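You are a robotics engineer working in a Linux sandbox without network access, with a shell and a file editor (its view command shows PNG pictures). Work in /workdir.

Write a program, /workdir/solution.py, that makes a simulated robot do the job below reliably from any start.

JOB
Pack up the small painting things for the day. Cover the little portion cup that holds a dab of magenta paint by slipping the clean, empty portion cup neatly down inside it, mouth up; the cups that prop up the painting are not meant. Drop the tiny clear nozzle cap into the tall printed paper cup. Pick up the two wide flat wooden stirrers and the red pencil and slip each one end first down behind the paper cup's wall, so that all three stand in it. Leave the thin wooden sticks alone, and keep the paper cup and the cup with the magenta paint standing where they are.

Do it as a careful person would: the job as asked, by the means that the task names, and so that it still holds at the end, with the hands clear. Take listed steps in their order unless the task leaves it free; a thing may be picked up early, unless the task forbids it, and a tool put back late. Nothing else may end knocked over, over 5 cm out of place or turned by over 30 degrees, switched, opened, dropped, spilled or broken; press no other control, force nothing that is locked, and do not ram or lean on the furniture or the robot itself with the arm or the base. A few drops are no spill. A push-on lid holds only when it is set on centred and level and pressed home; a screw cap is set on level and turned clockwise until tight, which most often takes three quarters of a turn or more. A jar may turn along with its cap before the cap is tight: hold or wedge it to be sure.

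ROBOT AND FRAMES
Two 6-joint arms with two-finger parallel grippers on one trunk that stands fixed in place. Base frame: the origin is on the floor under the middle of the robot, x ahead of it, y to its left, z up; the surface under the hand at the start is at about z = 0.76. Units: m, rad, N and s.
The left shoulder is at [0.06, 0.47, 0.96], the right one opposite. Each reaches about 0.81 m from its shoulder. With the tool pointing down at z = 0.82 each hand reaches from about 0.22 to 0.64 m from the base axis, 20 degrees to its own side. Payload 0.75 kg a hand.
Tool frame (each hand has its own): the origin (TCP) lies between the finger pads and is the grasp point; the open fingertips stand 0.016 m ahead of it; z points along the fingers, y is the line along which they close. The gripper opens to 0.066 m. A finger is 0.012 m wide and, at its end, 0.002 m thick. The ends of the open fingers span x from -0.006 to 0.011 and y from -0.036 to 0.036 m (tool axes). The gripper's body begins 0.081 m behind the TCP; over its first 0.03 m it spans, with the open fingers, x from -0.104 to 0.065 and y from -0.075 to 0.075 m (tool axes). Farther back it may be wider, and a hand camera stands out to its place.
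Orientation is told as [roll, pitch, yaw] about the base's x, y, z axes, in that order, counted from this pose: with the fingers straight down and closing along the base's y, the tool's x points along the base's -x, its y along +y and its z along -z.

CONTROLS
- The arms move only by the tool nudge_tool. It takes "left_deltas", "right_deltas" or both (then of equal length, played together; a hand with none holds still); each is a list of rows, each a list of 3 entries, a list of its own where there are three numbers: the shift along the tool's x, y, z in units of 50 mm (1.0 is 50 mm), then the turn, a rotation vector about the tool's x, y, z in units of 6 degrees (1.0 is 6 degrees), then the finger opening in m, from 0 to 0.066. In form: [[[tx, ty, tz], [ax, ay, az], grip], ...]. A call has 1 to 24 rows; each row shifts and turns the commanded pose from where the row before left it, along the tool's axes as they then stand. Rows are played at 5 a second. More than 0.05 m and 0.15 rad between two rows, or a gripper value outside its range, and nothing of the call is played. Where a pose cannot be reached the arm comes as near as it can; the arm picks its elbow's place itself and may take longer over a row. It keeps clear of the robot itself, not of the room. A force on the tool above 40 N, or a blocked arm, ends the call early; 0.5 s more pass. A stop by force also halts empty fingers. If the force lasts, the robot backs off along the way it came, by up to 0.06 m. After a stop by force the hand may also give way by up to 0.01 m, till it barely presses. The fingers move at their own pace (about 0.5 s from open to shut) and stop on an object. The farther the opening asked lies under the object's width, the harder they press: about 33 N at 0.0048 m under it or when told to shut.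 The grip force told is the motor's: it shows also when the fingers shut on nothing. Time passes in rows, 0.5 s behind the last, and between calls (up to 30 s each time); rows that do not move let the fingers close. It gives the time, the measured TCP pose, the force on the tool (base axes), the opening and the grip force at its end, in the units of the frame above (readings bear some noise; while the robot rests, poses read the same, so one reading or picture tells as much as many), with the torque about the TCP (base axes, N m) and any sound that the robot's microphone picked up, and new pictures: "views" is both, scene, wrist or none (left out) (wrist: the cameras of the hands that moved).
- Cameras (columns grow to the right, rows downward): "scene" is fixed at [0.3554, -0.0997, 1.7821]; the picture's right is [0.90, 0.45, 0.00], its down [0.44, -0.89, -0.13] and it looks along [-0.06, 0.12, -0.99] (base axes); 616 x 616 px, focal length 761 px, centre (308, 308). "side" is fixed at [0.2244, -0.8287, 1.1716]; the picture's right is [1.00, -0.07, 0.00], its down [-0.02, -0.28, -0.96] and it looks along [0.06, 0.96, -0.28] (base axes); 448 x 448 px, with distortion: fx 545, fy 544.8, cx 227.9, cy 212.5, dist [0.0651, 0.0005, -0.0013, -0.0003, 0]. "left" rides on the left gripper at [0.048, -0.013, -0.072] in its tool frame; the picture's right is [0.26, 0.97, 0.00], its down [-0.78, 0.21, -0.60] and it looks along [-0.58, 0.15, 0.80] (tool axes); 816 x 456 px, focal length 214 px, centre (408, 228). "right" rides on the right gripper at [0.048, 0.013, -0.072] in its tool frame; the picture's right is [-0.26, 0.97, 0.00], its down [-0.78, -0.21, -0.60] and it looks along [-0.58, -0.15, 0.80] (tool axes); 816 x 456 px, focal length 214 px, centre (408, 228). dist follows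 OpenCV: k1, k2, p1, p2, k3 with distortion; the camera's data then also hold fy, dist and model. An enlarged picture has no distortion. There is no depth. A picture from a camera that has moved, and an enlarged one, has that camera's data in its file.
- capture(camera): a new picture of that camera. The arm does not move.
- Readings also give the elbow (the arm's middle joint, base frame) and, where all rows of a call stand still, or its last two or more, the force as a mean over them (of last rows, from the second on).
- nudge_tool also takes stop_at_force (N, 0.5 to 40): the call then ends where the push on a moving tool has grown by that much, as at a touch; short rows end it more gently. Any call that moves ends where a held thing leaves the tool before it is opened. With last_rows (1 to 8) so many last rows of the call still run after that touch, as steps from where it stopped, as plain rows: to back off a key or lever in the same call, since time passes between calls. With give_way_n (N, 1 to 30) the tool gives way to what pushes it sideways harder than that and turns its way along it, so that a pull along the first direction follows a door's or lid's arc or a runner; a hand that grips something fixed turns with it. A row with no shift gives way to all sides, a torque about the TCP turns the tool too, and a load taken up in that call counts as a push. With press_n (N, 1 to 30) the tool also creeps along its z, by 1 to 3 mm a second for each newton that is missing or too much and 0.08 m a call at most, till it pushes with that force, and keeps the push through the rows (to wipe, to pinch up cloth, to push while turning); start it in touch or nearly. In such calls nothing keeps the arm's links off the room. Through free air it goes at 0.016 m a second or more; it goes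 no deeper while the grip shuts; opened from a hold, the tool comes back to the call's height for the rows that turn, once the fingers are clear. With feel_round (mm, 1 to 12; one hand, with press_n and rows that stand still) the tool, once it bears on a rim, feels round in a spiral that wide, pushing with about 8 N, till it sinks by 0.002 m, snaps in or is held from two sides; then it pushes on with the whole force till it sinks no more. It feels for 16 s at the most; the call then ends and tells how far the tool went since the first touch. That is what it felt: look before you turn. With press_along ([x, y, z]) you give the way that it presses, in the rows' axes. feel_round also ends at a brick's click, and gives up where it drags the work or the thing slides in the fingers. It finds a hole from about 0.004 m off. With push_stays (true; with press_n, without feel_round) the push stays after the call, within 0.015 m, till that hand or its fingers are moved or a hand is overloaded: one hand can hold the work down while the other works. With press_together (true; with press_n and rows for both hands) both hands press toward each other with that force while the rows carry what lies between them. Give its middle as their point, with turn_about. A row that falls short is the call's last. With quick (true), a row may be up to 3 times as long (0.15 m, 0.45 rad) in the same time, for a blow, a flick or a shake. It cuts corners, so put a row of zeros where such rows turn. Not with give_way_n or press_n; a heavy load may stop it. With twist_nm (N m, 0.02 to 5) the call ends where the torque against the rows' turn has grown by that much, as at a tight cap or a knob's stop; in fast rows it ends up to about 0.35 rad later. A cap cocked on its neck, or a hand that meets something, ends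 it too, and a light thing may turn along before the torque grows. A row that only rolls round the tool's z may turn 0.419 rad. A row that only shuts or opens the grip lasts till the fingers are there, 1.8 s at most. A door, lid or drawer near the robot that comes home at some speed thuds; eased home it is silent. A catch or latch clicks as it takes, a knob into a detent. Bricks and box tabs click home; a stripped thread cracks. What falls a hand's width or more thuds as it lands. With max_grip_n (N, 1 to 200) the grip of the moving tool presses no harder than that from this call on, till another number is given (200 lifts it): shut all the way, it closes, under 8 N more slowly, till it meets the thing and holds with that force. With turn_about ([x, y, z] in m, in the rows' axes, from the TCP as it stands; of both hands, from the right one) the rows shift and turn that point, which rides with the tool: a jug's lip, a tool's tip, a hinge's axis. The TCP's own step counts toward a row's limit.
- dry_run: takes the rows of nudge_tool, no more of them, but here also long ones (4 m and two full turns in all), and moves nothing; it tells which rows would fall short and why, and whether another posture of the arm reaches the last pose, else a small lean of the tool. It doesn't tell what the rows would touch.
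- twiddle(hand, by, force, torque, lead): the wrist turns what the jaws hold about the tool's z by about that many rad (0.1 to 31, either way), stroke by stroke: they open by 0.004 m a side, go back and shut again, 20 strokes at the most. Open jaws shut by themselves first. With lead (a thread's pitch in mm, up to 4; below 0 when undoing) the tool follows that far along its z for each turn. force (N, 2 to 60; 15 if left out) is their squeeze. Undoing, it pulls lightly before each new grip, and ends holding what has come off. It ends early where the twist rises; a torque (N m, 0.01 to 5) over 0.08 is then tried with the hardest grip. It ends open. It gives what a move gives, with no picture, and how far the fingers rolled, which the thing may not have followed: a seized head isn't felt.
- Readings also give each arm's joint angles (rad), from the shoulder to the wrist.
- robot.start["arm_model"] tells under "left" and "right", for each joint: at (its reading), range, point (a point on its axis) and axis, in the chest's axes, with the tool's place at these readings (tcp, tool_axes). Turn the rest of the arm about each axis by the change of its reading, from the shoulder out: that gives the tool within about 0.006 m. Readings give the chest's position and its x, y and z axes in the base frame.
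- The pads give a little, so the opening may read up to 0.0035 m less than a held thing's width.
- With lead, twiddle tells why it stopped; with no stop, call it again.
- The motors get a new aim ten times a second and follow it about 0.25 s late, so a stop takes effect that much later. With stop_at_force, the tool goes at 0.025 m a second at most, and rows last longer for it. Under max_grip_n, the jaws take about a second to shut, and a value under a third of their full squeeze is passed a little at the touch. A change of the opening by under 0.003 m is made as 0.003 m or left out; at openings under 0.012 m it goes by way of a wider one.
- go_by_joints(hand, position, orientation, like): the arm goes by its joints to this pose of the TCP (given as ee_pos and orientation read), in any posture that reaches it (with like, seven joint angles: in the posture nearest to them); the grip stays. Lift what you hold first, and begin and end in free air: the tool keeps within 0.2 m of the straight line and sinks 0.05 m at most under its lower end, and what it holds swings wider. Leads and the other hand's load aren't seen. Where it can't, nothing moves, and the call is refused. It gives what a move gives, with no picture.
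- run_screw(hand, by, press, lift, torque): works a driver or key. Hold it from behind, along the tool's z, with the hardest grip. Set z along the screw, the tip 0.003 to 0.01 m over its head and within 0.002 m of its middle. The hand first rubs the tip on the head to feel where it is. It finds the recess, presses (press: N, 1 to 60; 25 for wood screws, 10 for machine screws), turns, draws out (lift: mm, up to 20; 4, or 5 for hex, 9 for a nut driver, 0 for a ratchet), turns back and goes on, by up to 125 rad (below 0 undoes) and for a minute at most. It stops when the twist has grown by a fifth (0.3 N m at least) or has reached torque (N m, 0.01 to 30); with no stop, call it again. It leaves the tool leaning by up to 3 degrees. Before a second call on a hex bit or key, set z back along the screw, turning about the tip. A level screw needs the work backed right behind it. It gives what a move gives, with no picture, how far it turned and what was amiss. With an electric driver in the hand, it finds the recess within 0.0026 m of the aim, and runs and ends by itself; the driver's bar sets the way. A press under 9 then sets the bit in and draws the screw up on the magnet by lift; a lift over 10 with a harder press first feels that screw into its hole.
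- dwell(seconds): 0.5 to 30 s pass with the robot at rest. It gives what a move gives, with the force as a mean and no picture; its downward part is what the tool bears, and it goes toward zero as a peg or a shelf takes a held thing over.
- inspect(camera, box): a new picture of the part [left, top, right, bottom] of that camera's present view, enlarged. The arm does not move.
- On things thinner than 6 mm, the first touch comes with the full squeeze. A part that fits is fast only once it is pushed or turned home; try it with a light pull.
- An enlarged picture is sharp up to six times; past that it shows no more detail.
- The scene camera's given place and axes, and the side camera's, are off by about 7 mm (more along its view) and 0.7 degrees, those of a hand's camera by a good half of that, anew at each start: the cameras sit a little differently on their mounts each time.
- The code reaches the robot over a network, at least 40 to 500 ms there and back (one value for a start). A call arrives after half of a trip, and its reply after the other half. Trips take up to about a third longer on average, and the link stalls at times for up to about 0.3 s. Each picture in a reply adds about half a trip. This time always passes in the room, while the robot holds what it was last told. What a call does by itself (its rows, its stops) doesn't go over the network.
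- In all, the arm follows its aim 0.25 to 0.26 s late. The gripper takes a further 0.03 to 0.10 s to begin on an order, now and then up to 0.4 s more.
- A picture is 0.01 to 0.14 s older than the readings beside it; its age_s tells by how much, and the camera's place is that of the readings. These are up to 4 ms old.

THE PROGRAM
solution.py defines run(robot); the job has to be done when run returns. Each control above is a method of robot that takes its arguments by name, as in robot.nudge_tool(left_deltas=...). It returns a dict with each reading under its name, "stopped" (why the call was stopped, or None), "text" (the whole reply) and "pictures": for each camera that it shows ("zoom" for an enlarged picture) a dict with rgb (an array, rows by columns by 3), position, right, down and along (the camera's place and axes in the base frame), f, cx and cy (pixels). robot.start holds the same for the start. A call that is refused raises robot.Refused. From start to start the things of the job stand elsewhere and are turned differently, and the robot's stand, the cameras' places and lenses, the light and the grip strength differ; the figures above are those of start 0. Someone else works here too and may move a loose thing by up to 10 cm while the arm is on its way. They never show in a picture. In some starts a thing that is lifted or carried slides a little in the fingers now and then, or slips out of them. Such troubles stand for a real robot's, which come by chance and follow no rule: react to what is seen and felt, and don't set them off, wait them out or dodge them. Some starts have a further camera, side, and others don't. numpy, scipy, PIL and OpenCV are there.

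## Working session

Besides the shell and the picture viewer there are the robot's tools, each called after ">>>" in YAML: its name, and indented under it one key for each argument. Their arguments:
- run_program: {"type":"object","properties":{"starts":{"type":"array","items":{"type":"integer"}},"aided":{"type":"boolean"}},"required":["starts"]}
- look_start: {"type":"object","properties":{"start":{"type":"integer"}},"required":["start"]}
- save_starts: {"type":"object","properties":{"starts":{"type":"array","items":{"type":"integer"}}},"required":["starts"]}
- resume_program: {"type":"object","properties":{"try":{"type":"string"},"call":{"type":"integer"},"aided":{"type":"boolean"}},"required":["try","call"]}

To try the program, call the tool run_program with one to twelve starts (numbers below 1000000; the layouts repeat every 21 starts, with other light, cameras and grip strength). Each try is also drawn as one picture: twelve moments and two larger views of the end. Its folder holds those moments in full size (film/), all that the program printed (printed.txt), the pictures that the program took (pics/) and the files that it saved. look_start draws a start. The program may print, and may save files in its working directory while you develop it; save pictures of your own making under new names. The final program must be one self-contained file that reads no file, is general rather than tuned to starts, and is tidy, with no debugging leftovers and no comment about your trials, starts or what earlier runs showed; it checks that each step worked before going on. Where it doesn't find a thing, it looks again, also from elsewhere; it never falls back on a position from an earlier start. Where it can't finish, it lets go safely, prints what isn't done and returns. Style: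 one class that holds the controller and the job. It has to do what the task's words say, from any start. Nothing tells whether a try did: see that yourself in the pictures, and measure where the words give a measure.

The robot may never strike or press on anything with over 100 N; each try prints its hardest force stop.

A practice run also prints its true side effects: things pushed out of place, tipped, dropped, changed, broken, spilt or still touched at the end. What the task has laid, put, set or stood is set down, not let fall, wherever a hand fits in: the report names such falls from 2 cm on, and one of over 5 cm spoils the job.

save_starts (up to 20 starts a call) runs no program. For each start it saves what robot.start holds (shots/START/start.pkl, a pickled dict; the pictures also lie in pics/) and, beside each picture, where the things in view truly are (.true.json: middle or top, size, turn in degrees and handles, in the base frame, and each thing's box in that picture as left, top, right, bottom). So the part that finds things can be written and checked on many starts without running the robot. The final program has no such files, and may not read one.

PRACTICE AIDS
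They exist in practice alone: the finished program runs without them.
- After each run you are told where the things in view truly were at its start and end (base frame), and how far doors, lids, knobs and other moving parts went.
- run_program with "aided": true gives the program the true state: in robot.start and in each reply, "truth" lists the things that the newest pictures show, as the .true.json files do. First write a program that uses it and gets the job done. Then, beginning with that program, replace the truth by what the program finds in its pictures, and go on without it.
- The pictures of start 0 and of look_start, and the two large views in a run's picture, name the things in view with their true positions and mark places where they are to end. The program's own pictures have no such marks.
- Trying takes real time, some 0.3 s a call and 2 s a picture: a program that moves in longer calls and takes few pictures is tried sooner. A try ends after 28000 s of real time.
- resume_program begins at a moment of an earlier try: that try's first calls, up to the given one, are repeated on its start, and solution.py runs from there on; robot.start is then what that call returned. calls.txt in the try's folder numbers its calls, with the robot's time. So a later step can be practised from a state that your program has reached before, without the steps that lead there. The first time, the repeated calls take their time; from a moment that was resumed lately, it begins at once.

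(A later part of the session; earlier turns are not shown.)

```bash
cd /workdir; cat src/c_find.py
```

```text
# ---------------------------------------------------------------------------- finding things

def grid_round(centre, half, step):
    span = step * np.arange(-round(half / step), round(half / step) + 1)
    return centre + np.stack(np.meshgrid(span, span, [0.0], indexing="ij"), -1)[:, :, 0]


def log_grey(view):
    return np.log(view.rgb.mean(2, dtype=np.float32) + 10)


def edge_field(view, grid, faint):
    """The direction of rising brightness over a level grid, as complex numbers up to size one."""
    grey, seen = sample(view, log_grey(view), grid)
    grey = blur(grey, 0.7)
    slope = (cv2.Sobel(grey, -1, 0, 1) + 1j * cv2.Sobel(grey, -1, 1, 0)) / 8
    return slope / np.hypot(abs(slope), faint) * seen


def ring_score(field, radius, signed):
    """For each cell, the share of a ring round it that runs along an edge; radius is in cells."""
    span = np.arange(-int(radius) - 2, int(radius) + 3)
    offset = span[:, None] + 1j * span
    weight = np.maximum(1 - abs(abs(offset) - radius), 0)
    power = 1 if signed else 2
    kernel, field = weight / weight.sum() * np.exp(1j * power * np.angle(offset)), field ** power
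    return sum(cv2.filter2D(part(field).astype(np.float32), -1, part(kernel), borderType=cv2.BORDER_CONSTANT)
               for part in (np.real, np.imag))


def peaks(score, apart, least):
    """The cells of the local maxima, best first."""
    cells = np.argwhere((score == ndimage.maximum_filter(score, 2 * apart + 1)) & (score > least))
    return [tuple(cell) for cell in cells[np.argsort(-score[tuple(cells.T)])]]


def mean_colour(view, points):
    return sample(view, view.rgb.astype(np.float32), points[None])[0][0].mean(0)


def darkness(view, foot, shape):
    """How much darker a cup at this foot would be inside than at its rim."""
    top = foot + UP * shape.height
    floor = at_height(foot, TABLE + 0.005)
    inside = np.vstack([circle(floor, 0.3 * shape.foot), circle(top, 0.3 * shape.foot)])
    rim = circle(top, (shape.rim + shape.mouth) / 2)
    return float(np.log(mean_colour(view, rim).mean() / max(mean_colour(view, inside).mean(), 1)))


def mouth_score(view, grid, shape, faint, scales):
    """How well a rim of this shape fits at each cell of the grid, for each of some scales."""
    step = grid[1, 0, 0] - grid[0, 0, 0]
    field = edge_field(view, grid, faint)
    radius = shape.mouth if shape is PORTION else shape.rim
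    return np.array([ring_score(field, radius * k / step, signed=shape is PORTION) for k in scales])


def find_cups(view, shape):
    """Rough feet of what looks like standing cups of this shape, best first."""
    grid = grid_round(WORKPLACE + UP * shape.height, WORK_HALF, 0.001)
    score = mouth_score(view, grid, shape, 0.01, (0.98, 1, 1.02)).max(0)
    found = []
    for cell in peaks(score, 20, 0.8 if shape is PORTION else 0.3)[:10]:
        foot = at_height(grid[cell], TABLE)
        found.append((score[cell] + (shape is PAPER) * 0.3 * darkness(view, foot, shape), foot))
    return [foot for score, foot in sorted(found, key=lambda f: -f[0]) if score > 0.6]


def crest(grid, score, near):
    """The middle of the highest crest within this distance of the grid's centre, and its score."""
    centre = grid[len(grid) // 2, len(grid) // 2]
    score = score * (np.linalg.norm(grid - centre, axis=-1) <= near)
    top = grid[np.unravel_index(score.argmax(), score.shape)[-2:]]
    weight = np.maximum(score - 0.9 * score.max(), 1e-9) * (np.linalg.norm(grid - top, axis=-1) < 0.002)
    weight = weight.reshape(-1, *grid.shape[:2]).sum(0)
    return (grid * weight[..., None]).sum((0, 1)) / weight.sum(), float(score.max())


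def fit_cup(view, foot, shape, near):
    """The exact foot of a cup that stands near this one, and how well its rim shows."""
    grid = grid_round(foot + UP * shape.height, shape.rim * 1.1 + near, shape.rim / 70)
    top, score = crest(grid, mouth_score(view, grid, shape, 0.012, np.arange(0.94, 1.061, 0.015)), near)
    return at_height(top, foot[2]), score


def shows_paint(view, foot):
    """Whether the floor of a portion cup looks more magenta than the table."""
    red, yellow = np.moveaxis(tints(view), -1, 0)
    floor = np.vstack([circle(foot + UP * 0.006, radius) for radius in (0.004, 0.008, 0.012)])
    return np.percentile(sample(view, red - yellow, floor[None])[0], 75) > 0.12


def find_specks(view, hidden):
    """Places on the table where sharp edges of several directions meet, best first."""
    grid = grid_round(WORKPLACE + UP * 0.005, WORK_HALF, 0.001)
    grey = log_grey(view)
    fine = blur(grey, 0.6) - blur(grey, 1.4)
    slope = cv2.Sobel(fine, -1, 1, 0) + 1j * cv2.Sobel(fine, -1, 0, 1)
    field = (slope / np.hypot(abs(slope), 0.07)) ** 2 * ~hidden
    parts, seen = sample(view, np.dstack([abs(field), field.real, field.imag]).astype(np.float32), grid)
    close, wide = (part[..., 0] - np.hypot(part[..., 1], part[..., 2]) for part in (blur(parts, 5), blur(parts, 14)))
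    table = cv2.medianBlur(np.uint8(brightness(view) > 0.65), 7).astype(np.float32)
    score = (close - wide) * seen * (sample(view, table, grid)[0] > 0.5)
    return [at_height(grid[cell], TABLE) for cell in peaks(score, 15, 0.01)]


def tints(view):
    """Red over green and green over blue, as logarithms, with the table's own tint taken off."""
    log = np.log(view.rgb.astype(np.float32) + 10)
    tint = log[..., :2] - log[..., 1:]
    bright = (brightness(view) > 0.75) & (view.rgb.max(2) < 253)
    return tint - np.median(tint[bright], 0) if bright.any() else tint


def stick_colour(view, shape):
    """How far each pixel has the stick's colour, from 0 to 1."""
    red, yellow = np.moveaxis(tints(view), -1, 0)
    if shape is PENCIL:
        return np.clip((red - 1.5 * np.maximum(yellow - 0.1, 0) - 0.06) / 0.16, 0, 1)
    return np.clip((yellow - 0.06) / 0.16, 0, 1) * np.clip((0.6 - red) / 0.2, 0, 1) * (brightness(view) > 0.5)


def stick_image(view, hidden, shape, grid):
    """Over a grid: 0.5 where the stick's colour shows, -0.5 where not, 0 where nothing does."""
    colour, seen = sample(view, blur(stick_colour(view, shape), 0.6), grid)
    seen &= sample(view, hidden.astype(np.float32), grid)[0] < 0.5
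    return ((colour - 0.5) * seen).astype(np.float32)


def find_sticks(view, hidden, shape):
    """Rough ends of the sticks of this shape that lie on the table, best first."""
    step = 0.002
    grid = grid_round(WORKPLACE + UP * shape.thick / 2, WORK_HALF, step)
    image = stick_image(view, hidden, shape, grid)
    offsets = grid_round(np.zeros(3), shape.length / 2 + 0.012, step)
    angles, scores = np.radians(np.arange(0, 180, 2.0)), []
    for angle in angles:
        along, across = (abs(offsets @ heading(angle + turn)) for turn in (0, np.pi / 2))
        inner = (along < shape.painted / 2) & (across < shape.width / 2 - 0.001)
        outer = (along < shape.painted / 2 + 0.008) & (across < shape.width / 2 + 0.007)
        outer &= (along > shape.painted / 2 + 0.002) | (across > shape.width / 2 + 0.002)
        scores.append(cv2.filter2D(image, -1, 1.5 * inner / inner.sum() - 0.5 * outer / outer.sum()))
    scores, found = np.array(scores), []
    while scores.max() > 0.45 and len(found) < 4:
        k, i, j = np.unravel_index(scores.argmax(), scores.shape)
        found.append(grid[i, j] + np.outer([-0.5, 0.5], heading(angles[k])) * shape.length)
        scores[:, segment_distance(grid, *found[-1]) < 0.014] = 0
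    return found


def fit_stick(view, hidden, shape, ends, near):
    """The exact ends of a stick that lies near these, and the share of its length that shows."""
    step, middle, way = 0.0004, ends.mean(0), unit(ends[1] - ends[0])
    across = np.cross(UP, way)
    s, t = (step * np.arange(-round(half / step), round(half / step) + 1)
            for half in (shape.length / 2 + near + 0.005, shape.width / 2 + near + 0.005))
    image = stick_image(view, hidden, shape, middle + s[:, None, None] * way + t[:, None] * across)
    cells = 2 * round(shape.width / step / 2) + 1
    band = blur(cv2.blur(image, (cells, 5)) - 0.5 * cv2.blur(image, (cells + 16, 5)), 1.5)
    best = band.argmax(1)
    good = (band.max(1) > 0.2) & (abs(t[best]) < near)
    if good.sum() * step < 0.02:
        return ends, 0.0
    shift, slope = least_squares(lambda x: x[0] + x[1] * s[good] - t[best[good]], [np.median(t[best[good]]), 0],
                                 loss="cauchy", f_scale=0.0005, x_scale=[0.001, 0.02]).x
    column = np.clip(np.round((shift + slope * s - t[0]) / step), 0, len(t) - 1).astype(int)
    profile = cv2.blur(image, (cells // 3, 1))[np.arange(len(s)), column]
    sums = ndimage.uniform_filter1d(profile, round(shape.painted / step), mode="constant")
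    sums = np.where(abs(s) <= near, sums, -1)
    slide = s[sums > sums.max() - 0.002].mean()
    middle, way = middle + slide * way + (shift + slope * slide) * across, unit(way + slope * across)
    shown = (good & (abs(shift + slope * s - t[best]) < 0.0015)).sum() * step / shape.painted
    wrong = (profile[abs(s - slide) < shape.painted / 2] < -0.25).mean()
    return middle + np.outer([-0.5, 0.5], way) * shape.length, float(shown - 2 * wrong)


def search(score, size, count=1200):
    """The values that score best, by rounds of random draws that close in on them.

    score(draws, stage) rates many draws at once; stage runs from 0, lenient, to 2, exact.
    Each value is expected to be 0, give or take 1.
    """
    random = np.random.default_rng(0)
    middle, cover = np.zeros(size), np.eye(size)
    for stage, number in ((0, 5), (0, 1), (0, 1), (1, 1), (1, 1), (1, 1), (2, 1), (2, 1), (2, 1)):
        draws = random.multivariate_normal(middle, cover, number * count)
        draws[0] = middle
        best = draws[np.argsort(0.01 * (draws ** 2).sum(1) - score(draws, stage))[:25]]
        best = best[np.linalg.norm(best - best[0], axis=1) < 1.5]
        middle = best.mean(0)
        cover = (best - middle).T @ (best - middle) / len(best) + cover / 8
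    return middle


def fit_pose(scorer, ends, axes, spread):
    """The ends near these that the scorer rates best, and their score.

    spread tells how far the second end may shift along the axes, and the thing turn about them.
    """
    def moved(draws):
        shifts, turns = (part @ axes.T for part in np.hsplit(draws * spread, 2))
        return ends[1] + shifts[:, None] + (ends - ends[1]) @ rot(turns).swapaxes(1, 2)
    best = moved(search(lambda draws, stage: scorer(moved(draws), stage), 6)[None])
    return best[0], float(scorer(best, 2)[0])


def contour(eye, shape, ends):
    """Points on the edges of a round thing in each of many poses, their directions and weights.

    An edge that runs on beyond the ends of the cap is not its flank, and weighs against it.
    """
    foot, top = ends[:, :1], ends[:, 1:]
    axis = unit(top - foot)
    side = unit(np.cross(axis, eye - foot))
    front = np.cross(side, axis)
    angles = np.linspace(0, 2 * np.pi, 28, endpoint=False)[:, None]
    out, tangent = np.cos(angles) * front + np.sin(angles) * side, np.cos(angles) * side - np.sin(angles) * front
    rim = top - shape.bead * axis + (shape.rim - shape.bead) * out
    bead = shape.bead * unit(np.cross(tangent, eye - rim))
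    shares = np.tile(np.r_[-0.6, -0.35, np.linspace(0.08, 0.92, 8), 1.35, 1.6], 2)[:, None]
    signs = np.repeat([-1, 1], 12)[:, None]
    flank = foot + shares * (top - foot) + signs * (shape.foot + shares * (shape.wall - shape.foot)) * side
    inside = abs(shares[:, 0] - 0.5) < 0.5
    facing = ((eye - foot - shape.foot * out) * out).sum(-1) > 0
    oblique = np.minimum(4 * np.linalg.norm(np.cross(axis, unit(eye - foot)), axis=-1) ** 2, 1)
    if shape is CAP:
        weights = [np.full(facing.shape, share) for share in (0.5, 0.5, 1.0)] + [oblique * np.where(inside, 4, -6)]
    else:
        from_top = ((eye - top) * axis).sum(-1) > 0
        weights = [from_top | facing] * 2 + [np.where(from_top, facing * oblique, 1.0), oblique * inside]
    return (np.concatenate([rim + bead, rim - bead, foot + shape.foot * out, flank], 1),
            np.concatenate([tangent] * 3 + [np.broadcast_to(axis, flank.shape)], 1), np.concatenate(weights, 1))


def outline_scorer(view, hidden, shape, near, faint=0.02):
    """A function that rates poses of a round thing, given by its ends, by the picture's edges."""
    scale = pixels_per_mm(view, near)
    grey = blur(log_grey(view), max(0.15 * scale, 0.7))
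    slope = (cv2.Sobel(grey, -1, 1, 0) + 1j * cv2.Sobel(grey, -1, 0, 1)) / 8 * scale
    field = (slope / np.hypot(abs(slope), np.hypot(faint, 1.2 * blur(abs(slope), 1.5 * scale)))) ** 2 * ~hidden
    field = np.dstack([field.real, field.imag]).astype(np.float32)
    fields = [blur(field, spread * scale) for spread in (0.9, 0.4, 0.15)]

    def score(ends, stage):
        points, ways, weights = contour(view.place, shape, ends)
        values, seen = sample(view, fields[stage], points)
        way = (project(view, points + 0.0002 * ways) - project(view, points)) @ [1, 1j]
        fits = -((values @ [1, -1j]) * (way / (abs(way) + 1e-9)) ** 2).real
        fits = np.where(weights < 0, np.maximum(fits, 0), fits)
        return (fits * seen * weights).sum(1) / np.maximum(weights, 0).sum(1)
    return score


def resting(shape, spots, yaws=None):
    """The ends of a round thing that stands at these spots or, given yaws, lies there on its side."""
    if yaws is None:
        return spots[:, None] + np.outer([0, shape.height], UP)
    slant = np.arctan2(shape.rim - shape.foot, shape.height)
    along = heading(yaws)[:, None] * np.array([[-0.5], [0.5]]) * shape.height * np.cos(slant)
    return spots[:, None] + along + np.outer([shape.foot, shape.rim], UP) * np.cos(slant)


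def fit_round(view, hidden, shape, spot, near):
    """The ends of a round thing that stands or lies near a spot, and how well its outline shows."""
    scorer = outline_scorer(view, hidden, shape, spot)
    spots = grid_round(spot, near, 0.0012).reshape(-1, 3)
    spots = spots[np.linalg.norm(spots - spot, axis=1) <= near]
    fits = []
    for yaws in ([None], np.radians(np.arange(0, 180 if shape is CAP else 360, 7.5))):
        poses = [resting(shape, spots, None if yaw is None else np.full(len(spots), yaw)) for yaw in yaws]
        best = np.concatenate(poses)[np.concatenate([scorer(part, 0) for part in poses]).argmax()]
        fits.append(fit_pose(scorer, best, np.eye(3), [0.0012, 0.0012, 0.0003, 0.01, 0.01, 0.08]))
    return max(fits, key=lambda fit: fit[1])


def stick_scorer(views, shape, near, shares):
    """A function that rates poses of a stick by its colour in several pictures at once.

    It looks at these shares of the way between the ends, except where known sticks are.
    """
    fields = []
    for view in views:
        scale = pixels_per_mm(view, near)
        colour = blur(stick_colour(view, shape), 0.4 * scale)
        wide = cv2.dilate(colour, np.ones((2 * round(1.5 * scale) + 1,) * 2))
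        middle = blur(colour, 250 * shape.width * scale)
        fields.append([0.6 * blur(wide, spread * scale) + 0.4 * middle for spread in (2.5, 1.5, 1.0)])

    def score(ends, stage, known=()):
        points = ends[:, :1] + shares[:, None] * (ends[:, 1:] - ends[:, :1])
        values = np.array([sample(view, field[stage], points)[0] for view, field in zip(views, fields)])
        values = 0.7 * values.min(0) + 0.3 * values.mean(0)
        for other in known:
            values = values * (segment_distance(points, *other) > shape.width)
        return values.mean(1)
    return score


def find_standing(views, paper, shape, most):
    """The ends, foot first, of the sticks of this shape that stand in the paper cup."""
    feet = grid_round(paper.ends[0] + UP * PAPER.floor, PAPER.foot, 0.005).reshape(-1, 3)
    feet = feet[np.linalg.norm(feet - feet.mean(0), axis=1) < PAPER.foot - 0.003]
    rests = np.vstack([circle(paper.ends[1], PAPER.mouth - inset, 72) for inset in (0.002, 0.007, 0.014, 0.022)])
    poses = np.array(list(product(feet, rests)))
    poses[:, 1] = poses[:, 0] + unit(poses[:, 1] - poses[:, 0]) * shape.length
    found = []
    scorer = partial(stick_scorer(views, shape, paper.ends[1], np.linspace(0.095, 0.143, 13) / shape.length), known=found)
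    while len(found) < most:
        ends, score = fit_pose(scorer, poses[scorer(poses, 0).argmax()], np.eye(3), [0.003, 0.003, 0.001, 0.04, 0.04, 0])
        if score < 0.45:
            break
        found.append(ends)
    return found
```

```bash
cd /workdir; cat src/e_plan.py; cat dev/hooks.py; cat dev/ed.py dev/lib.py dev/rep.py dev/tl.py dev/cups.py; ls runs runs/* | head -60
```

```text
# ---------------------------------------------------------------------------- planning

def hand_parts(width):
    """The hand as tapered boxes, each by its front and its back: x from, x to, |y| from, |y| to, z."""
    w = width / 2
    return np.array([
        [[-0.005, 0.009, w, w + 0.002, 0.016], [-0.028, 0.028, w, w + 0.022, -0.040]],      # fingers
        [[-0.028, 0.028, w, w + 0.022, -0.040], [-0.028, 0.028, w, w + 0.022, -0.075]],
        [[-0.032, 0.032, 0.0, 0.076, -0.075], [-0.032, 0.032, 0.0, 0.076, -0.110]],         # their rail
        [[0.030, 0.066, 0.0, 0.026, -0.063], [0.030, 0.066, 0.0, 0.026, -0.095]],           # cameras
        [[-0.105, -0.03, 0.0, 0.024, -0.081], [-0.122, -0.03, 0.0, 0.024, -0.142]],
        [[-0.045, 0.045, 0.0, 0.045, -0.110], [-0.045, 0.045, 0.0, 0.045, -0.240]]])        # wrist


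def hand_corners(width):
    return np.array([[[face[i], sign * face[3], face[4]] for face in part for i in (0, 1) for sign in (-1, 1)]
                     for part in hand_parts(width)])


def clearance(place, axes, width, points, load=None):
    """For each tool pose, how far the hand and its load stay from the points and the table.

    The fingers and the load may touch the table; the rest counts as 0.02 nearer to it than it is.
    """
    near = np.linalg.norm(points - place.mean(0), axis=1) < 0.28 + np.ptp(place, axis=0).max()
    local = ((points[near] - place[:, None]) @ axes).astype(np.float32)
    x, y, z = local[..., 0], abs(local[..., 1]), local[..., 2]
    heights = place[:, 2:] + axes[:, 2] @ hand_corners(width).reshape(-1, 3).T - TABLE
    gap = np.minimum(0.02 + 3 * heights[:, :16].min(1), heights[:, 16:].min(1) - 0.02)
    for front, back in hand_parts(width).astype(np.float32):
        share = np.clip((z - front[4]) / (back[4] - front[4]), 0, 1)
        x0, x1, y0, y1, z0 = (a + share * (b - a) for a, b in zip(front, back))
        square = (x - np.clip(x, x0, x1)) ** 2 + (y - np.clip(y, y0, y1)) ** 2 + (z - z0) ** 2
        gap = np.minimum(gap, np.sqrt(square.min(1, initial=1)))
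    if load:
        way, length = unit(load.ends[1] - load.ends[0]), np.linalg.norm(load.ends[1] - load.ends[0])
        side = unit(np.array([0, 1, 0]) - way[1] * way)
        offset = abs((local - load.ends.mean(0)) @ np.array([way, side, np.cross(way, side)]).T)
        apart = np.linalg.norm(np.maximum(offset - np.array([length, load.shape.width, load.shape.thick]) / 2, 0), axis=-1)
        gap = np.minimum(gap, apart.min(1, initial=1) * 1.5)
    return gap


def surface(thing):
    """Points all over a thing."""
    first, last = thing.ends
    shares = np.linspace(0, 1, int(np.linalg.norm(last - first) / 0.008) + 2)
    if is_flat(thing):
        side = unit(np.cross(UP, last - first)) * thing.shape.width / 2
        return np.vstack([first + np.outer(shares, last - first) + k * side for k in (-1, 1)])
    return np.vstack([circle(first + share * (last - first), radius, max(int(radius / 0.0011), 4), last - first)
                      for share, radius in zip(shares, np.interp(shares, [0, 1], radii(thing.shape)))])


def fixed_obstacles(view):
    """Points on the robot's platform and over the tray and jars at the back of the table."""
    stand = np.array(list(product(STAND_FRONT - np.array([0, 0.03, 0.06]), np.arange(-0.5, 0.5, 0.02), [STAND_TOP])))
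    grid = grid_round(WORKPLACE + UP * 0.02, WORK_HALF, 0.015)
    dark, seen = sample(view, dark_parts(view, 0.6).astype(np.float32), grid)
    taken = (dark > 0.5) & seen & (grid[..., 0] > WORKPLACE[0])
    inner = ndimage.binary_erosion(ndimage.binary_closing(taken, iterations=2), iterations=3)
    sparse = np.indices(taken.shape).sum(0) % 3 == 0
    return np.vstack([stand, grid[taken & ~inner] + UP * 0.02, grid[inner & sparse] + UP * 0.045])


def rate(arm, places, axes, width, points, load=None, enough=0.015):
    """Marks for ways of the tool, given by some places on each; 0 is best and below -1 is unfit."""
    margin = joint_margin(joints_for(arm, places, axes[:, None])).min(1)
    marks = np.full(len(axes), -9.0)
    fit = np.flatnonzero(margin > 0)
    for part in np.array_split(fit, len(fit) // 40 + 1) if len(fit) else []:
        gap = np.min([clearance(places[part, k], axes[part], width, points, load) for k in range(places.shape[1])], 0)
        marks[part] = -1.5 * np.maximum(1 - gap / enough, 0) ** 2 - 0.4 * np.maximum(1 - margin[part] / 0.25, 0) ** 2
    return marks


def detour(arm, start, places, axes):
    """What it costs in marks to get from the joint angles start to these poses."""
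    return 0.012 * ((joints_for(arm, places, axes) - start) ** 2).sum(-1)


def above(places, heights):
    return places[:, None] + np.outer(heights, UP)


def grasps(arm, spot, frame, hold, width, points):
    """Ways to bring the point hold of the tool down to a spot, by lean and by yaw in a frame."""
    yaws, leans = np.meshgrid(np.radians(np.arange(-180, 180, 10.0)), np.radians(np.arange(-50, 51, 5.0)))
    axes = frame @ tool_axes(yaws.ravel(), leans.ravel())
    marks = rate(arm, above(spot - axes @ hold, [0, 0.04, 0.09]), axes, width, points)
    return Record(yaws=yaws, leans=leans, axes=axes.reshape(*yaws.shape, 3, 3), marks=marks.reshape(yaws.shape))


def cap_drops(arm, start, paper, hold, points):
    """Ways to bring the held cap down into the paper cup's mouth, and their marks."""
    yaws, leans, depths, backs = np.array(list(product(
        np.radians(np.arange(-180, 180, 20.0)), np.radians(np.arange(-60, 31, 10.0)),
        [0.015, 0.025, 0.035, 0.045], [0.0, 0.01]))).T
    axes = tool_axes(yaws, leans)
    spots = paper.ends[1] - depths[:, None] * UP + (backs * -np.sign(leans))[:, None] * heading(yaws)
    places = (spots - axes @ hold)[:, None] + np.outer(depths + 0.03, [0, 1])[..., None] * UP
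    marks = rate(arm, places, axes, 2 * CAP.rim + 0.01, points, enough=0.012) - detour(arm, start, places[:, 1], axes)
    return Record(places=places, axes=axes, marks=marks + 8 * (depths - depths.max()))


def stick_grasp(stick, end, side, lean):
    """The tool's pose for pinching a lying stick near an end. The rest points to side of its x."""
    way = unit(stick.ends[1 - end] - stick.ends[end])
    axes = tool_axes(np.arctan2(-side * way[1], -side * way[0]), side * lean)
    spot = stick.ends[end] + way * STICK_INSET
    return at_height(spot, TABLE + TIP_HALF_WIDTH * abs(np.sin(lean))) - axes @ TIP, axes


def insertions(arm, start, paper, load, width, points):
    """Ways to lower a held stick into the paper cup, leaning to its wall, and their marks."""
    towards, tilt, out, roll = np.array(list(product(
        np.radians(np.arange(-180, 180, 20.0)), np.radians([6, 11, 16]), [0.0, 0.007, 0.014, 0.019],
        np.radians(np.arange(0, 360, 15.0))))).T
    down = -np.cos(tilt)[:, None] * UP - np.sin(tilt)[:, None] * heading(towards)
    across = heading(towards + np.pi / 2)
    across = np.cos(roll)[:, None] * across + np.sin(roll)[:, None] * np.cross(down, across)
    way = unit(load.ends[1] - load.ends[0])
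    closing = unit(np.array([0, 1, 0]) - way[1] * way)
    axes = np.stack([down, across, np.cross(down, across)], -1) @ np.array([way, closing, np.cross(way, closing)])
    foot = paper.ends[0] + UP * (PAPER.floor + STICK_DROP) + out[:, None] * heading(towards)
    places = above(foot - axes @ load.ends[1], [0, 0.025, PAPER.height + 0.004])
    marks = rate(arm, places, axes, width, points, load) - detour(arm, start, places[:, 2], axes)
    marks += 0.06 * np.cos(towards) + 0.5 * tilt + 8 * out - 0.3
    return Record(places=places, axes=axes, towards=towards, tilt=tilt, foot=foot, down=down, marks=marks)


def route(arm, goal, points):
    """Joint angles from where the arm is to the goal, arching over what is in the way."""
    shares = np.linspace(0, 1, 31)[:, None]
    best = None
    for arch in (0.0, 0.08, 0.16, 0.28, 0.42, 0.6):
        path = arm.q + shares * (goal - arm.q)
        path[:, 1] -= arch * np.sin(np.pi * shares[:, 0]) ** 0.7
        place, axes = true_pose(arm, path, arm.error)
        gap = clearance(place, axes, arm.grip if not arm.load else arm.width, points, arm.load)
        reaching = np.vstack([TIP, arm.load.ends]) if arm.load else TIP[None]
        gap = np.minimum(gap, (place[:, 2:] + axes[:, 2] @ reaching.T).min(1) - TABLE)
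        rise = 0.03 * np.minimum(shares[:, 0] * 4, 1)
        short = (np.minimum(np.minimum(gap[0] + rise, gap[-1] + rise[::-1]), 0.03) - gap).max()
        if best is None or short < best[0]:
            best = short, gap.min(), path
        if short < 0.004:
            break
    return best[2] if best[1] > 0 or best[0] < 0.004 else None




import pickle, time, traceback
np.set_printoptions(precision=2, suppress=True, linewidth=200)
class Spy:
    def __init__(s, robot, dev):
        s.r, s.dev, s.start, s.Refused, s.n = robot, dev, robot.start, robot.Refused, 0
    def __getattr__(s, name):
        def call(**kw):
            r = getattr(s.r, name)(**kw); s.n += 1; s.dev.reply = r if 'left_ee_pos' in r else s.dev.reply
            if r.get('truth'): s.dev.truth = r['truth']
            s.dev.log.append(('call', s.n, name, kw, r))
            if r.get('stopped'): s.dev.out('STOPPED', r['stopped'])
            return r
        return call
class Dev(Packer):
    PICS = True
    def __init__(s, robot):
        s.log = [('start', 0, 'start', {}, robot.start)]; s.f = open('out.txt', 'w'); s.reply = robot.start; s.truth = None
        super().__init__(Spy(robot, s))
    def out(s, *a):
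        print(f'[{s.robot.n}]', *[round(float(x), 3) if isinstance(x, (float, np.floating)) else str(x).replace('\n', '') for x in a], file=s.f, flush=True)
    def trace(s, tag, *a):
        arm = min(s.arms, key=lambda a: abs(s.pose(a)[0][1]))
        if a: return s.out(tag, *a)
        s.out(tag, arm.name, s.pose(arm)[0] * 1000, 'w', arm.width * 1000, 'F', np.array(s.reply[arm.name + '_ft_force']), s.reply[arm.name + '_gripper_force'])
        if s.PICS:
            place, axes = s.pose(arm)
            v = s.close_up(arm.name, s.hand_view(arm), place + np.array(list(product([-0.03, 0.05], [-0.05, 0.05], [0, 0.03]))) @ axes.T)
            s.log.append(('trace', s.robot.n, tag, vars(v), dict(place=place, axes=axes, load=arm.load and arm.load.ends, arm=arm.name)))
    def views_of(s, points, *without):
        vs = super().views_of(points, *without); paper = s.named(PAPER_CUP)[0]; d = dict(paper=paper.ends, truth=s.truth)
        for arm in without: d.update(zip(('place', 'axes'), s.pose(arm)), load=arm.load.ends, name=arm.load.thing.name)
        s.log.append(('held' if without else 'cup', s.robot.n, '', [vars(v) for v in vs], d)); return vs
    def close_up(s, camera, view, points):
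        v = super().close_up(camera, view, points); s.log.append(('zoom', s.robot.n, camera, vars(v), dict(points=points))); return v
    def settle(s, arm, place, axes, *a, **k):
        n, before = s.robot.n, s.pose(arm)[0] - place
        super().settle(arm, place, axes, *a, **k); p, R = s.pose(arm)
        s.out('  settle', before * 1000, s.robot.n - n, (p - place) * 1000, np.degrees(unrot(R @ axes.T)))
    def learn(s):
        m = super().learn(); k = len(s.sightings[-1].z)
        s.out('learn', [len(x.z) for x in s.sightings], 'median', np.median(m), (m < 3).mean(), 'scene', s.error[:6] * 1000); return m
    def survey(s):
        t = time.process_time(); super().survey()
        s.log.append(('survey', s.robot.n, '', vars(s.scene()), dict(things=[(t.name, t.ends.copy()) for t in s.things()])))
        s.out('survey', len(s.marks), ' '.join(f'{t.name[-6:]}{np.round(t.ends.mean(0)[:2] * 1000).astype(int)}' for t in s.loose), '| packed', ' '.join(t.name[-3:] for t in s.packed), round(time.process_time() - t, 1))
    def calibrate(s):
        old = [a.tip_in_camera for a in s.arms]; super().calibrate()
        for a, o in zip(s.arms, old): s.out(a.name, 'cam', -a.camera_axes @ (a.tip_in_camera - o) * 1e3, 'off', np.degrees(a.error[:9]), a.error[9:15] * 1e3, np.degrees(a.error[15:]))
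def run(robot):
    d = Dev(robot)
    try: d.run()
    except Exception: print(traceback.format_exc()[-900:]); d.out(traceback.format_exc())
    finally: pickle.dump(d.log, open('log.pkl', 'wb'))
def edit(p):
    global s,path; path='/workdir/'+p; s=open(path).read()
def save(): open(path,'w').write(s)
def between(a,b=None):
    i=s.index(a); return s[i:s.index(b,i)] if b else s[i:]
def rep(a,b):
    global s
    assert a in s,a; s=s.replace(a,b)
import sys,pickle,time,glob,json,os
sys.path.insert(0,'/workdir/dev'); from mont import mont
for _f in sorted(glob.glob('/workdir/src/*.py')): exec(compile(open(_f).read(),_f,'exec'))
np.set_printoptions(precision=2,suppress=True,linewidth=200)
def shot(s):
    st=pickle.load(open(f'/workdir/shots/{s}/start.pkl','rb'))
    T=json.load(open(glob.glob(f'/workdir/shots/{s}/pics/*scene*.true.json')[0]))['things']
    return st,T
import glob,sys,re,pickle,numpy as np
# one line a run: scores and marks
for pre in sys.argv[1:]:
  for d in sorted(glob.glob(f'/workdir/runs/{pre}*'),key=lambda d:(d[:17],int(d.split('start')[1]))):
    T=open(d+'/out.txt').read().splitlines(); g=lambda k:[l for l in T if l.split(' ',1)[-1].strip().startswith(k)]
    f=lambda l,i:l.split()[i]
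    nums=lambda l:[float(a) for a in re.findall(r'-?\d+\.\d*',l)]
    print(d[14:],'plan',' '.join(f'{float(f(l,2)):.1f}{f(l,3)[0]}' for l in g('plan')),'| way',' '.join(f'{float(f(l,2)):.1f}' for l in g('way')),
      '| held',' '.join(f'{float(f(l,2)):.1f}:{np.linalg.norm(nums(l)[-3:]):.0f}' for l in g('held')),'| in',' '.join(f'{float(f(l,2)):.2f}'[1:] for l in g('inside')),'| aims',len(g('aim')),f"{np.hypot(*nums(g('aim')[-1])[-3:-1]):.1f}" if g('aim') else '', '|',g('survey')[-1].split('packed')[1][:-4])
import sys,pickle,numpy as np
# timeline of the truth of one thing: tl.py run name lo hi
run,nm,lo,hi=sys.argv[1],sys.argv[2],int(sys.argv[3]),int(sys.argv[4]); last=None
for k,n,name,kw,r in pickle.load(open(f'/workdir/runs/{run}/log.pkl','rb')):
    if k=='call' and lo<=n<=hi and r.get('truth'):
        t=[(x['centre'],x['tilt']) for x in r['truth'] if nm in x['name']]
        if t and t!=last: print(n,name,r.get('time_s'),t); last=t
exec(open('/workdir/dev/lib.py').read())
# cups.py kind cols width run:k,k ...
kind0=sys.argv[1]; ims=[]
for a in sys.argv[4:]:
    run,ks=a.split(':'); E=[e for e in pickle.load(open(f'/workdir/runs/{run}/log.pkl','rb')) if e[0]==kind0]
    for k in map(int,ks.split(',')):
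        _,n,tag,vs,r=E[k]
        for c in range(len(vs)):
            im=vs[c]['rgb'][...,::-1].copy(); h,w=im.shape[:2]; im=cv2.resize(im[:,(w-h)//2:(w+h)//2],(456,456)); cv2.putText(im,f'{run[9:]}:{n}',(5,30),0,1,(0,255,0),2); ims.append(im)
mont(ims,int(sys.argv[2]),'/workdir/dev/v.png',int(sys.argv[3]))
runs:
003_start0
004_start0
004_start14
004_start3
004_start4
005_start0
005_start7
006_start1
006_start2
006_start5
007_start0
008_start0
009_start0
010_start0
011_start1
011_start2
011_start3
011_start4
011_start6
011_start8
012_start1
012_start6
012_start8
012_start9
013_start10
013_start9
014_start11
014_start12
014_start13
014_start15
014_start16
014_start17

runs/003_start0:
calls.txt
film
film.png
log.pkl
pics
printed.txt
solution.py

runs/004_start0:
calls.txt
film
film.png
log.pkl
pics
printed.txt
solution.py

runs/004_start14:
calls.txt
film
film.png
log.pkl
pics
printed.txt
solution.py
```

```bash
cd /workdir; python dev/rep.py 014; grep -v -e settle -e touch -e learn runs/014_start13/out.txt | cut -c1-220; cat runs/014_start13/printed.txt | tail -30; df -h /workdir | tail -1
```

```text
014_start11 plan -0.0l -0.2r -0.6l -0.6l -1.0r | way -0.6 -0.6 -0.9 | held 0.8:2 0.8:1 0.9:2 | in .38 .37 .34 .35 | aims 3 0.8 |  cup int rer rer cil cap
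014_start12 plan -0.0l -0.2r -0.6l -0.6l -1.3r | way -0.6 -0.6 -1.3 | held 0.8:0 0.9:1 1.0:1 | in .44 .38 .43 .40 | aims 3 0.3 |  cup int rer rer cil cap
014_start13 plan -0.1l -0.0l -0.3l -0.5l -0.8r | way -0.5 -0.8 -0.9 -0.9 | held 1.0:1 0.6:9 0.9:8 0.9:1 | in .35 .35 .36 | aims 3 0.8 |  cup int rer rer cil cap
014_start15 plan -0.0l -0.2l -0.2r -0.6l -0.7l -0.9r | way -0.6 -0.7 -0.9 | held 0.9:1 1.0:2 1.0:3 | in .32 .30 .33 .34 | aims 3 0.9 |  cup int rer rer cil cap
014_start16 plan -0.0l -0.2r -0.1l -0.3l -0.4r | way -0.1 -0.2 -0.4 -0.3 | held 0.7:5 0.8:2 0.9:12 0.9:3 | in .38 .39 .39 .39 | aims 5 0.9 |  cup int rer rer cil cap
014_start17 plan -0.0l -0.6l -0.6l -0.8l -0.8l -1.0r | way -0.6 -0.7 -0.7 -0.8 -1.0 | held 0.9:1 0.8:10 0.8:10 0.9:5 1.0:3 | in .44 .44 .44 .22 .33 | aims 3 0.4 |  cup int rer rer cil cap
[4] specks nozzle cap [0.44]
[4] survey 20 er cup[482  -4]  paint[401  92] an cup[468  91] tirrer[408 161] tirrer[467 212] pencil[ 468 -124] le cap[352   4] | packed  5.0
[34] specks nozzle cap [0.44]
[34] survey 20 er cup[464   5]  paint[383 102] an cup[450 101] tirrer[390 171] tirrer[449 221] pencil[ 449 -114] le cap[334  15] | packed  4.2
[34] left cam [ 3.3   1.65 -5.76] off [ 0.41  0.36 -0.17 -0.33  0.69  0.5   0.02 -0.04 -0.  ] [ 0.37 -0.3   1.2  -0.24  0.08 -0.27] [ 0.13 -0.07  0.02]
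[34] right cam [ 0.36 -0.62  2.61] off [-0.37  0.12 -0.13  1.31  0.13 -2.81 -0.22 -0.03  0.  ] [ 0.38 -0.2   0.19 -0.23 -0.39 -0.04] [-0.09 -0.03 -0.11]
[34] plan -0.053 left [ 0.2  -0.17 -0.97] [ 0.2  -0.17 -0.97]
[38] find_again clean cup 0.987 [[-0.16  1.02  0.  ] [-0.16  1.02  0.  ]]
[40] find_again clean cup 0.084 [[ 3.43 -2.82  0.  ] [ 3.43 -2.82  0.  ]]
[40] MISHAP the clean cup is not where it was
[47] specks nozzle cap [0.43]
[47] survey 22 er cup[463   4]  paint[384 102] an cup[399  45] tirrer[390 171] tirrer[450 221] pencil[ 450 -114] le cap[335  14] | packed  3.7
[47] plan -0.047 left [ 0.13 -0.11 -0.98] [ 0.13 -0.11 -0.98]
[51] find_again clean cup 0.988 [[-0.48  1.01  0.  ] [-0.48  1.01  0.  ]]
[53] find_again clean cup 0.985 [[-0.86  0.07  0.  ] [-0.86  0.07  0.  ]]
[55] taken left [397.42  45.51 796.09] w 40.2 F [-1.   2.5  5.6] 2.9
[59] find_again cup with the paint 0.9 [[-0.78  1.01  0.  ] [-0.78  1.01  0.  ]]
[60] aim 0.454 0.479 [[-1.34 -0.07  0.72] [-0.9  -0.06  0.64]] [ 0.39 -0.25  0.21] [ 16.63 -15.33  10.22]
[62] aim 0.471 0.279 [[ 0.21 -0.07 -0.13] [ 0.07 -0.06 -0.11]] [-0.26  0.21 -0.01] [-0.12 -0.06  5.  ]
[69] aim 0.46 0.272 [[-0.01 -0.02 -0.03] [ 0.02 -0.03 -0.03]] [-0.45 -0.2  -0.08] [ 0.81  0.19 -0.71]
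[71] lower left [382.11 102.54 819.84] w 40.2 F [ 3.7 -3.   5.2] 2.6
[75] find_again clean cup 0.55 [[ 0.81  0.02 -0.62] [ 0.16  0.02 -0.63]]
[81] specks nozzle cap [0.44]
[81] survey 23 er cup[465   5] tirrer[390 171] tirrer[450 221] pencil[ 450 -114] le cap[335  14] | packed cup int 3.8
[81] plan -0.258 left [ 0.  0. -1.]
[85] find_again nozzle cap 0.415 [[-0.34 -1.56 -0.11] [-0.31 -1.52 -0.11]]
[87] find_again nozzle cap 0.419 [[ 0.01 -0.35 -0.18] [ 0.01 -0.33 -0.18]]
[90] taken left [332.21  12.76 779.06] w 14.4 F [-0.3 -0.3  4.3] 6.3
[94] find_again paper cup 0.39 [[-0.77 -0.7   0.  ] [-0.77 -0.7   0.  ]]
[95] in left [469.39   1.38 864.5 ] w 14.4 F [ 4.2 -4.6  6.1] 6.5
[103] inside 0.349 [[12.35 -5.29  3.  ] [12.39 -5.5  32.  ]]
[103] survey 22 er cup[465   5] tirrer[390 171] tirrer[450 221] pencil[ 450 -114] | packed cup int cap 4.6
[103] plan -0.497 left 0 1 0.0
[107] find_again wide stirrer 0.688 [[-0.2   0.01  0.  ] [-0.2  -0.03  0.  ]]
[109] find_again wide stirrer 0.619 [[ 0.6  -0.39  0.  ] [ 0.6  -0.43  0.  ]]
[116] taken left [391.9  220.96 775.12] w 17.1 F [ 3.6 -2.7 10.2] 15.6
[119] lifted left [390.71 221.66 862.39] w 17.1 F [-1.3  1.3 -9.4] 15.4
[120] way -0.496 [60.  6.] [ 9.5  16.45 11.  ] [ 0.   -1.    0.09]
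[122] over left [ 481.89   47.68 1017.39] w 17.1 F [-13.    4.9   3.6] 15.6
[125] find_again paper cup 0.729 [[-1.1  -1.65  0.  ] [-1.1  -1.65  0.  ]]
[125] held 0.972 [[-0.06 -0.13  0.01] [-0.07 -0.15  1.42]]
[128] in left [480.28  46.46 901.01] w 17.1 F [-12.8   7.5   7. ] 15.4
[140] inside 0.347 [[12.7  -5.25  3.  ] [12.6  -5.41 31.99]]
[140] survey 18 er cup[465   4] tirrer[390 171] pencil[ 450 -114] | packed cup int rer rer cap 5.8
[140] plan -0.809 right 1 1 0.209
[144] find_again pencil 0.773 [[-0.3  -0.33  0.  ] [-0.3  -0.33  0.  ]]
[146] find_again pencil 0.625 [[-0.15 -0.55  0.  ] [ 0.14  0.51  0.  ]]
[153] taken right [379.86 -93.53 775.51] w 6.6 F [-5.1 -9.   2.5] 20.8
[156] lifted right [377.12 -93.77 860.02] w 6.6 F [-1.5 -0.6 -9.2] 21.5
[157] way -0.76 [-120.    6.] [ -7.   -12.12  11.  ] [-0.48  0.86 -0.15]
[159] over right [ 455.3   -32.78 1043.25] w 6.6 F [-22.9 -12.   -1.1] 20.8
[162] find_again paper cup 0.628 [[-0.74 -1.37  0.  ] [-0.74 -1.37  0.  ]]
[162] held 0.633 [[ 1.15  0.02 -2.71] [ 2.28  0.2  -8.56]]
[162] way -0.856 [-140.   16.] [-5.36 -4.5  11.  ] [-0.15  0.99 -0.03]
[164] over right [ 425.88  -36.24 1038.54] w 6.6 F [15.8 10.1 -5.5] 21.0
[167] find_again paper cup 0.564 [[-0.44 -0.36  0.  ] [-0.44 -0.36  0.  ]]
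[167] held 0.861 [[ 0.31 -1.17  2.62] [-0.75 -1.03  8.12]]
[167] way -0.863 [-140.   16.] [-5.36 -4.5  11.  ] [-0.14  0.99 -0.06]
[168] over right [ 425.38  -40.7  1037.1 ] w 6.6 F [16.4 10.  -4.1] 21.3
[171] find_again paper cup 0.645 [[0.31 0.36 0.  ] [0.31 0.36 0.  ]]
[171] held 0.884 [[ 0.24 -0.17  1.05] [ 0.5   0.57 -0.25]]
[174] in right [425.42 -39.94 923.74] w 6.3 F [-12.7  -7.4   6.3] 20.8
[186] inside 0.356 [[14.33 -3.8   3.  ] [14.22 -3.97 32.  ]]
[186] survey 18 er cup[464   3] tirrer[390 170] | packed cup int rer rer cil cap 5.8
Retrying: the clean cup is not where it was.
/dev/vda        252G  5.1G   77G   7% /
```

```bash
cd /workdir; python - <<'E'
import pickle
for r in ['014_start13','014_start11','014_start12','014_start17']:
    E=[e for e in pickle.load(open(f'runs/{r}/log.pkl','rb')) if e[0]=='cup']; print(r,len(E))
E
python dev/cups.py cup 3 1200 014_start13:0,1 014_start11:2 014_start17:3
```

```text
014_start13 2
014_start11 3
014_start12 3
014_start17 4
```

View /workdir/dev/v.png

```text
read_image /workdir/dev/v.png failed: ret.returncode=1, ret.stderr=b'convert: the picture is 3600x4800 pixels; each side may be at most 4096\n'
```

```bash
cd /workdir; python dev/cups.py cup 3 380 014_start13:0,1 014_start11:2 014_start17:3
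```

```text
(no output)
```

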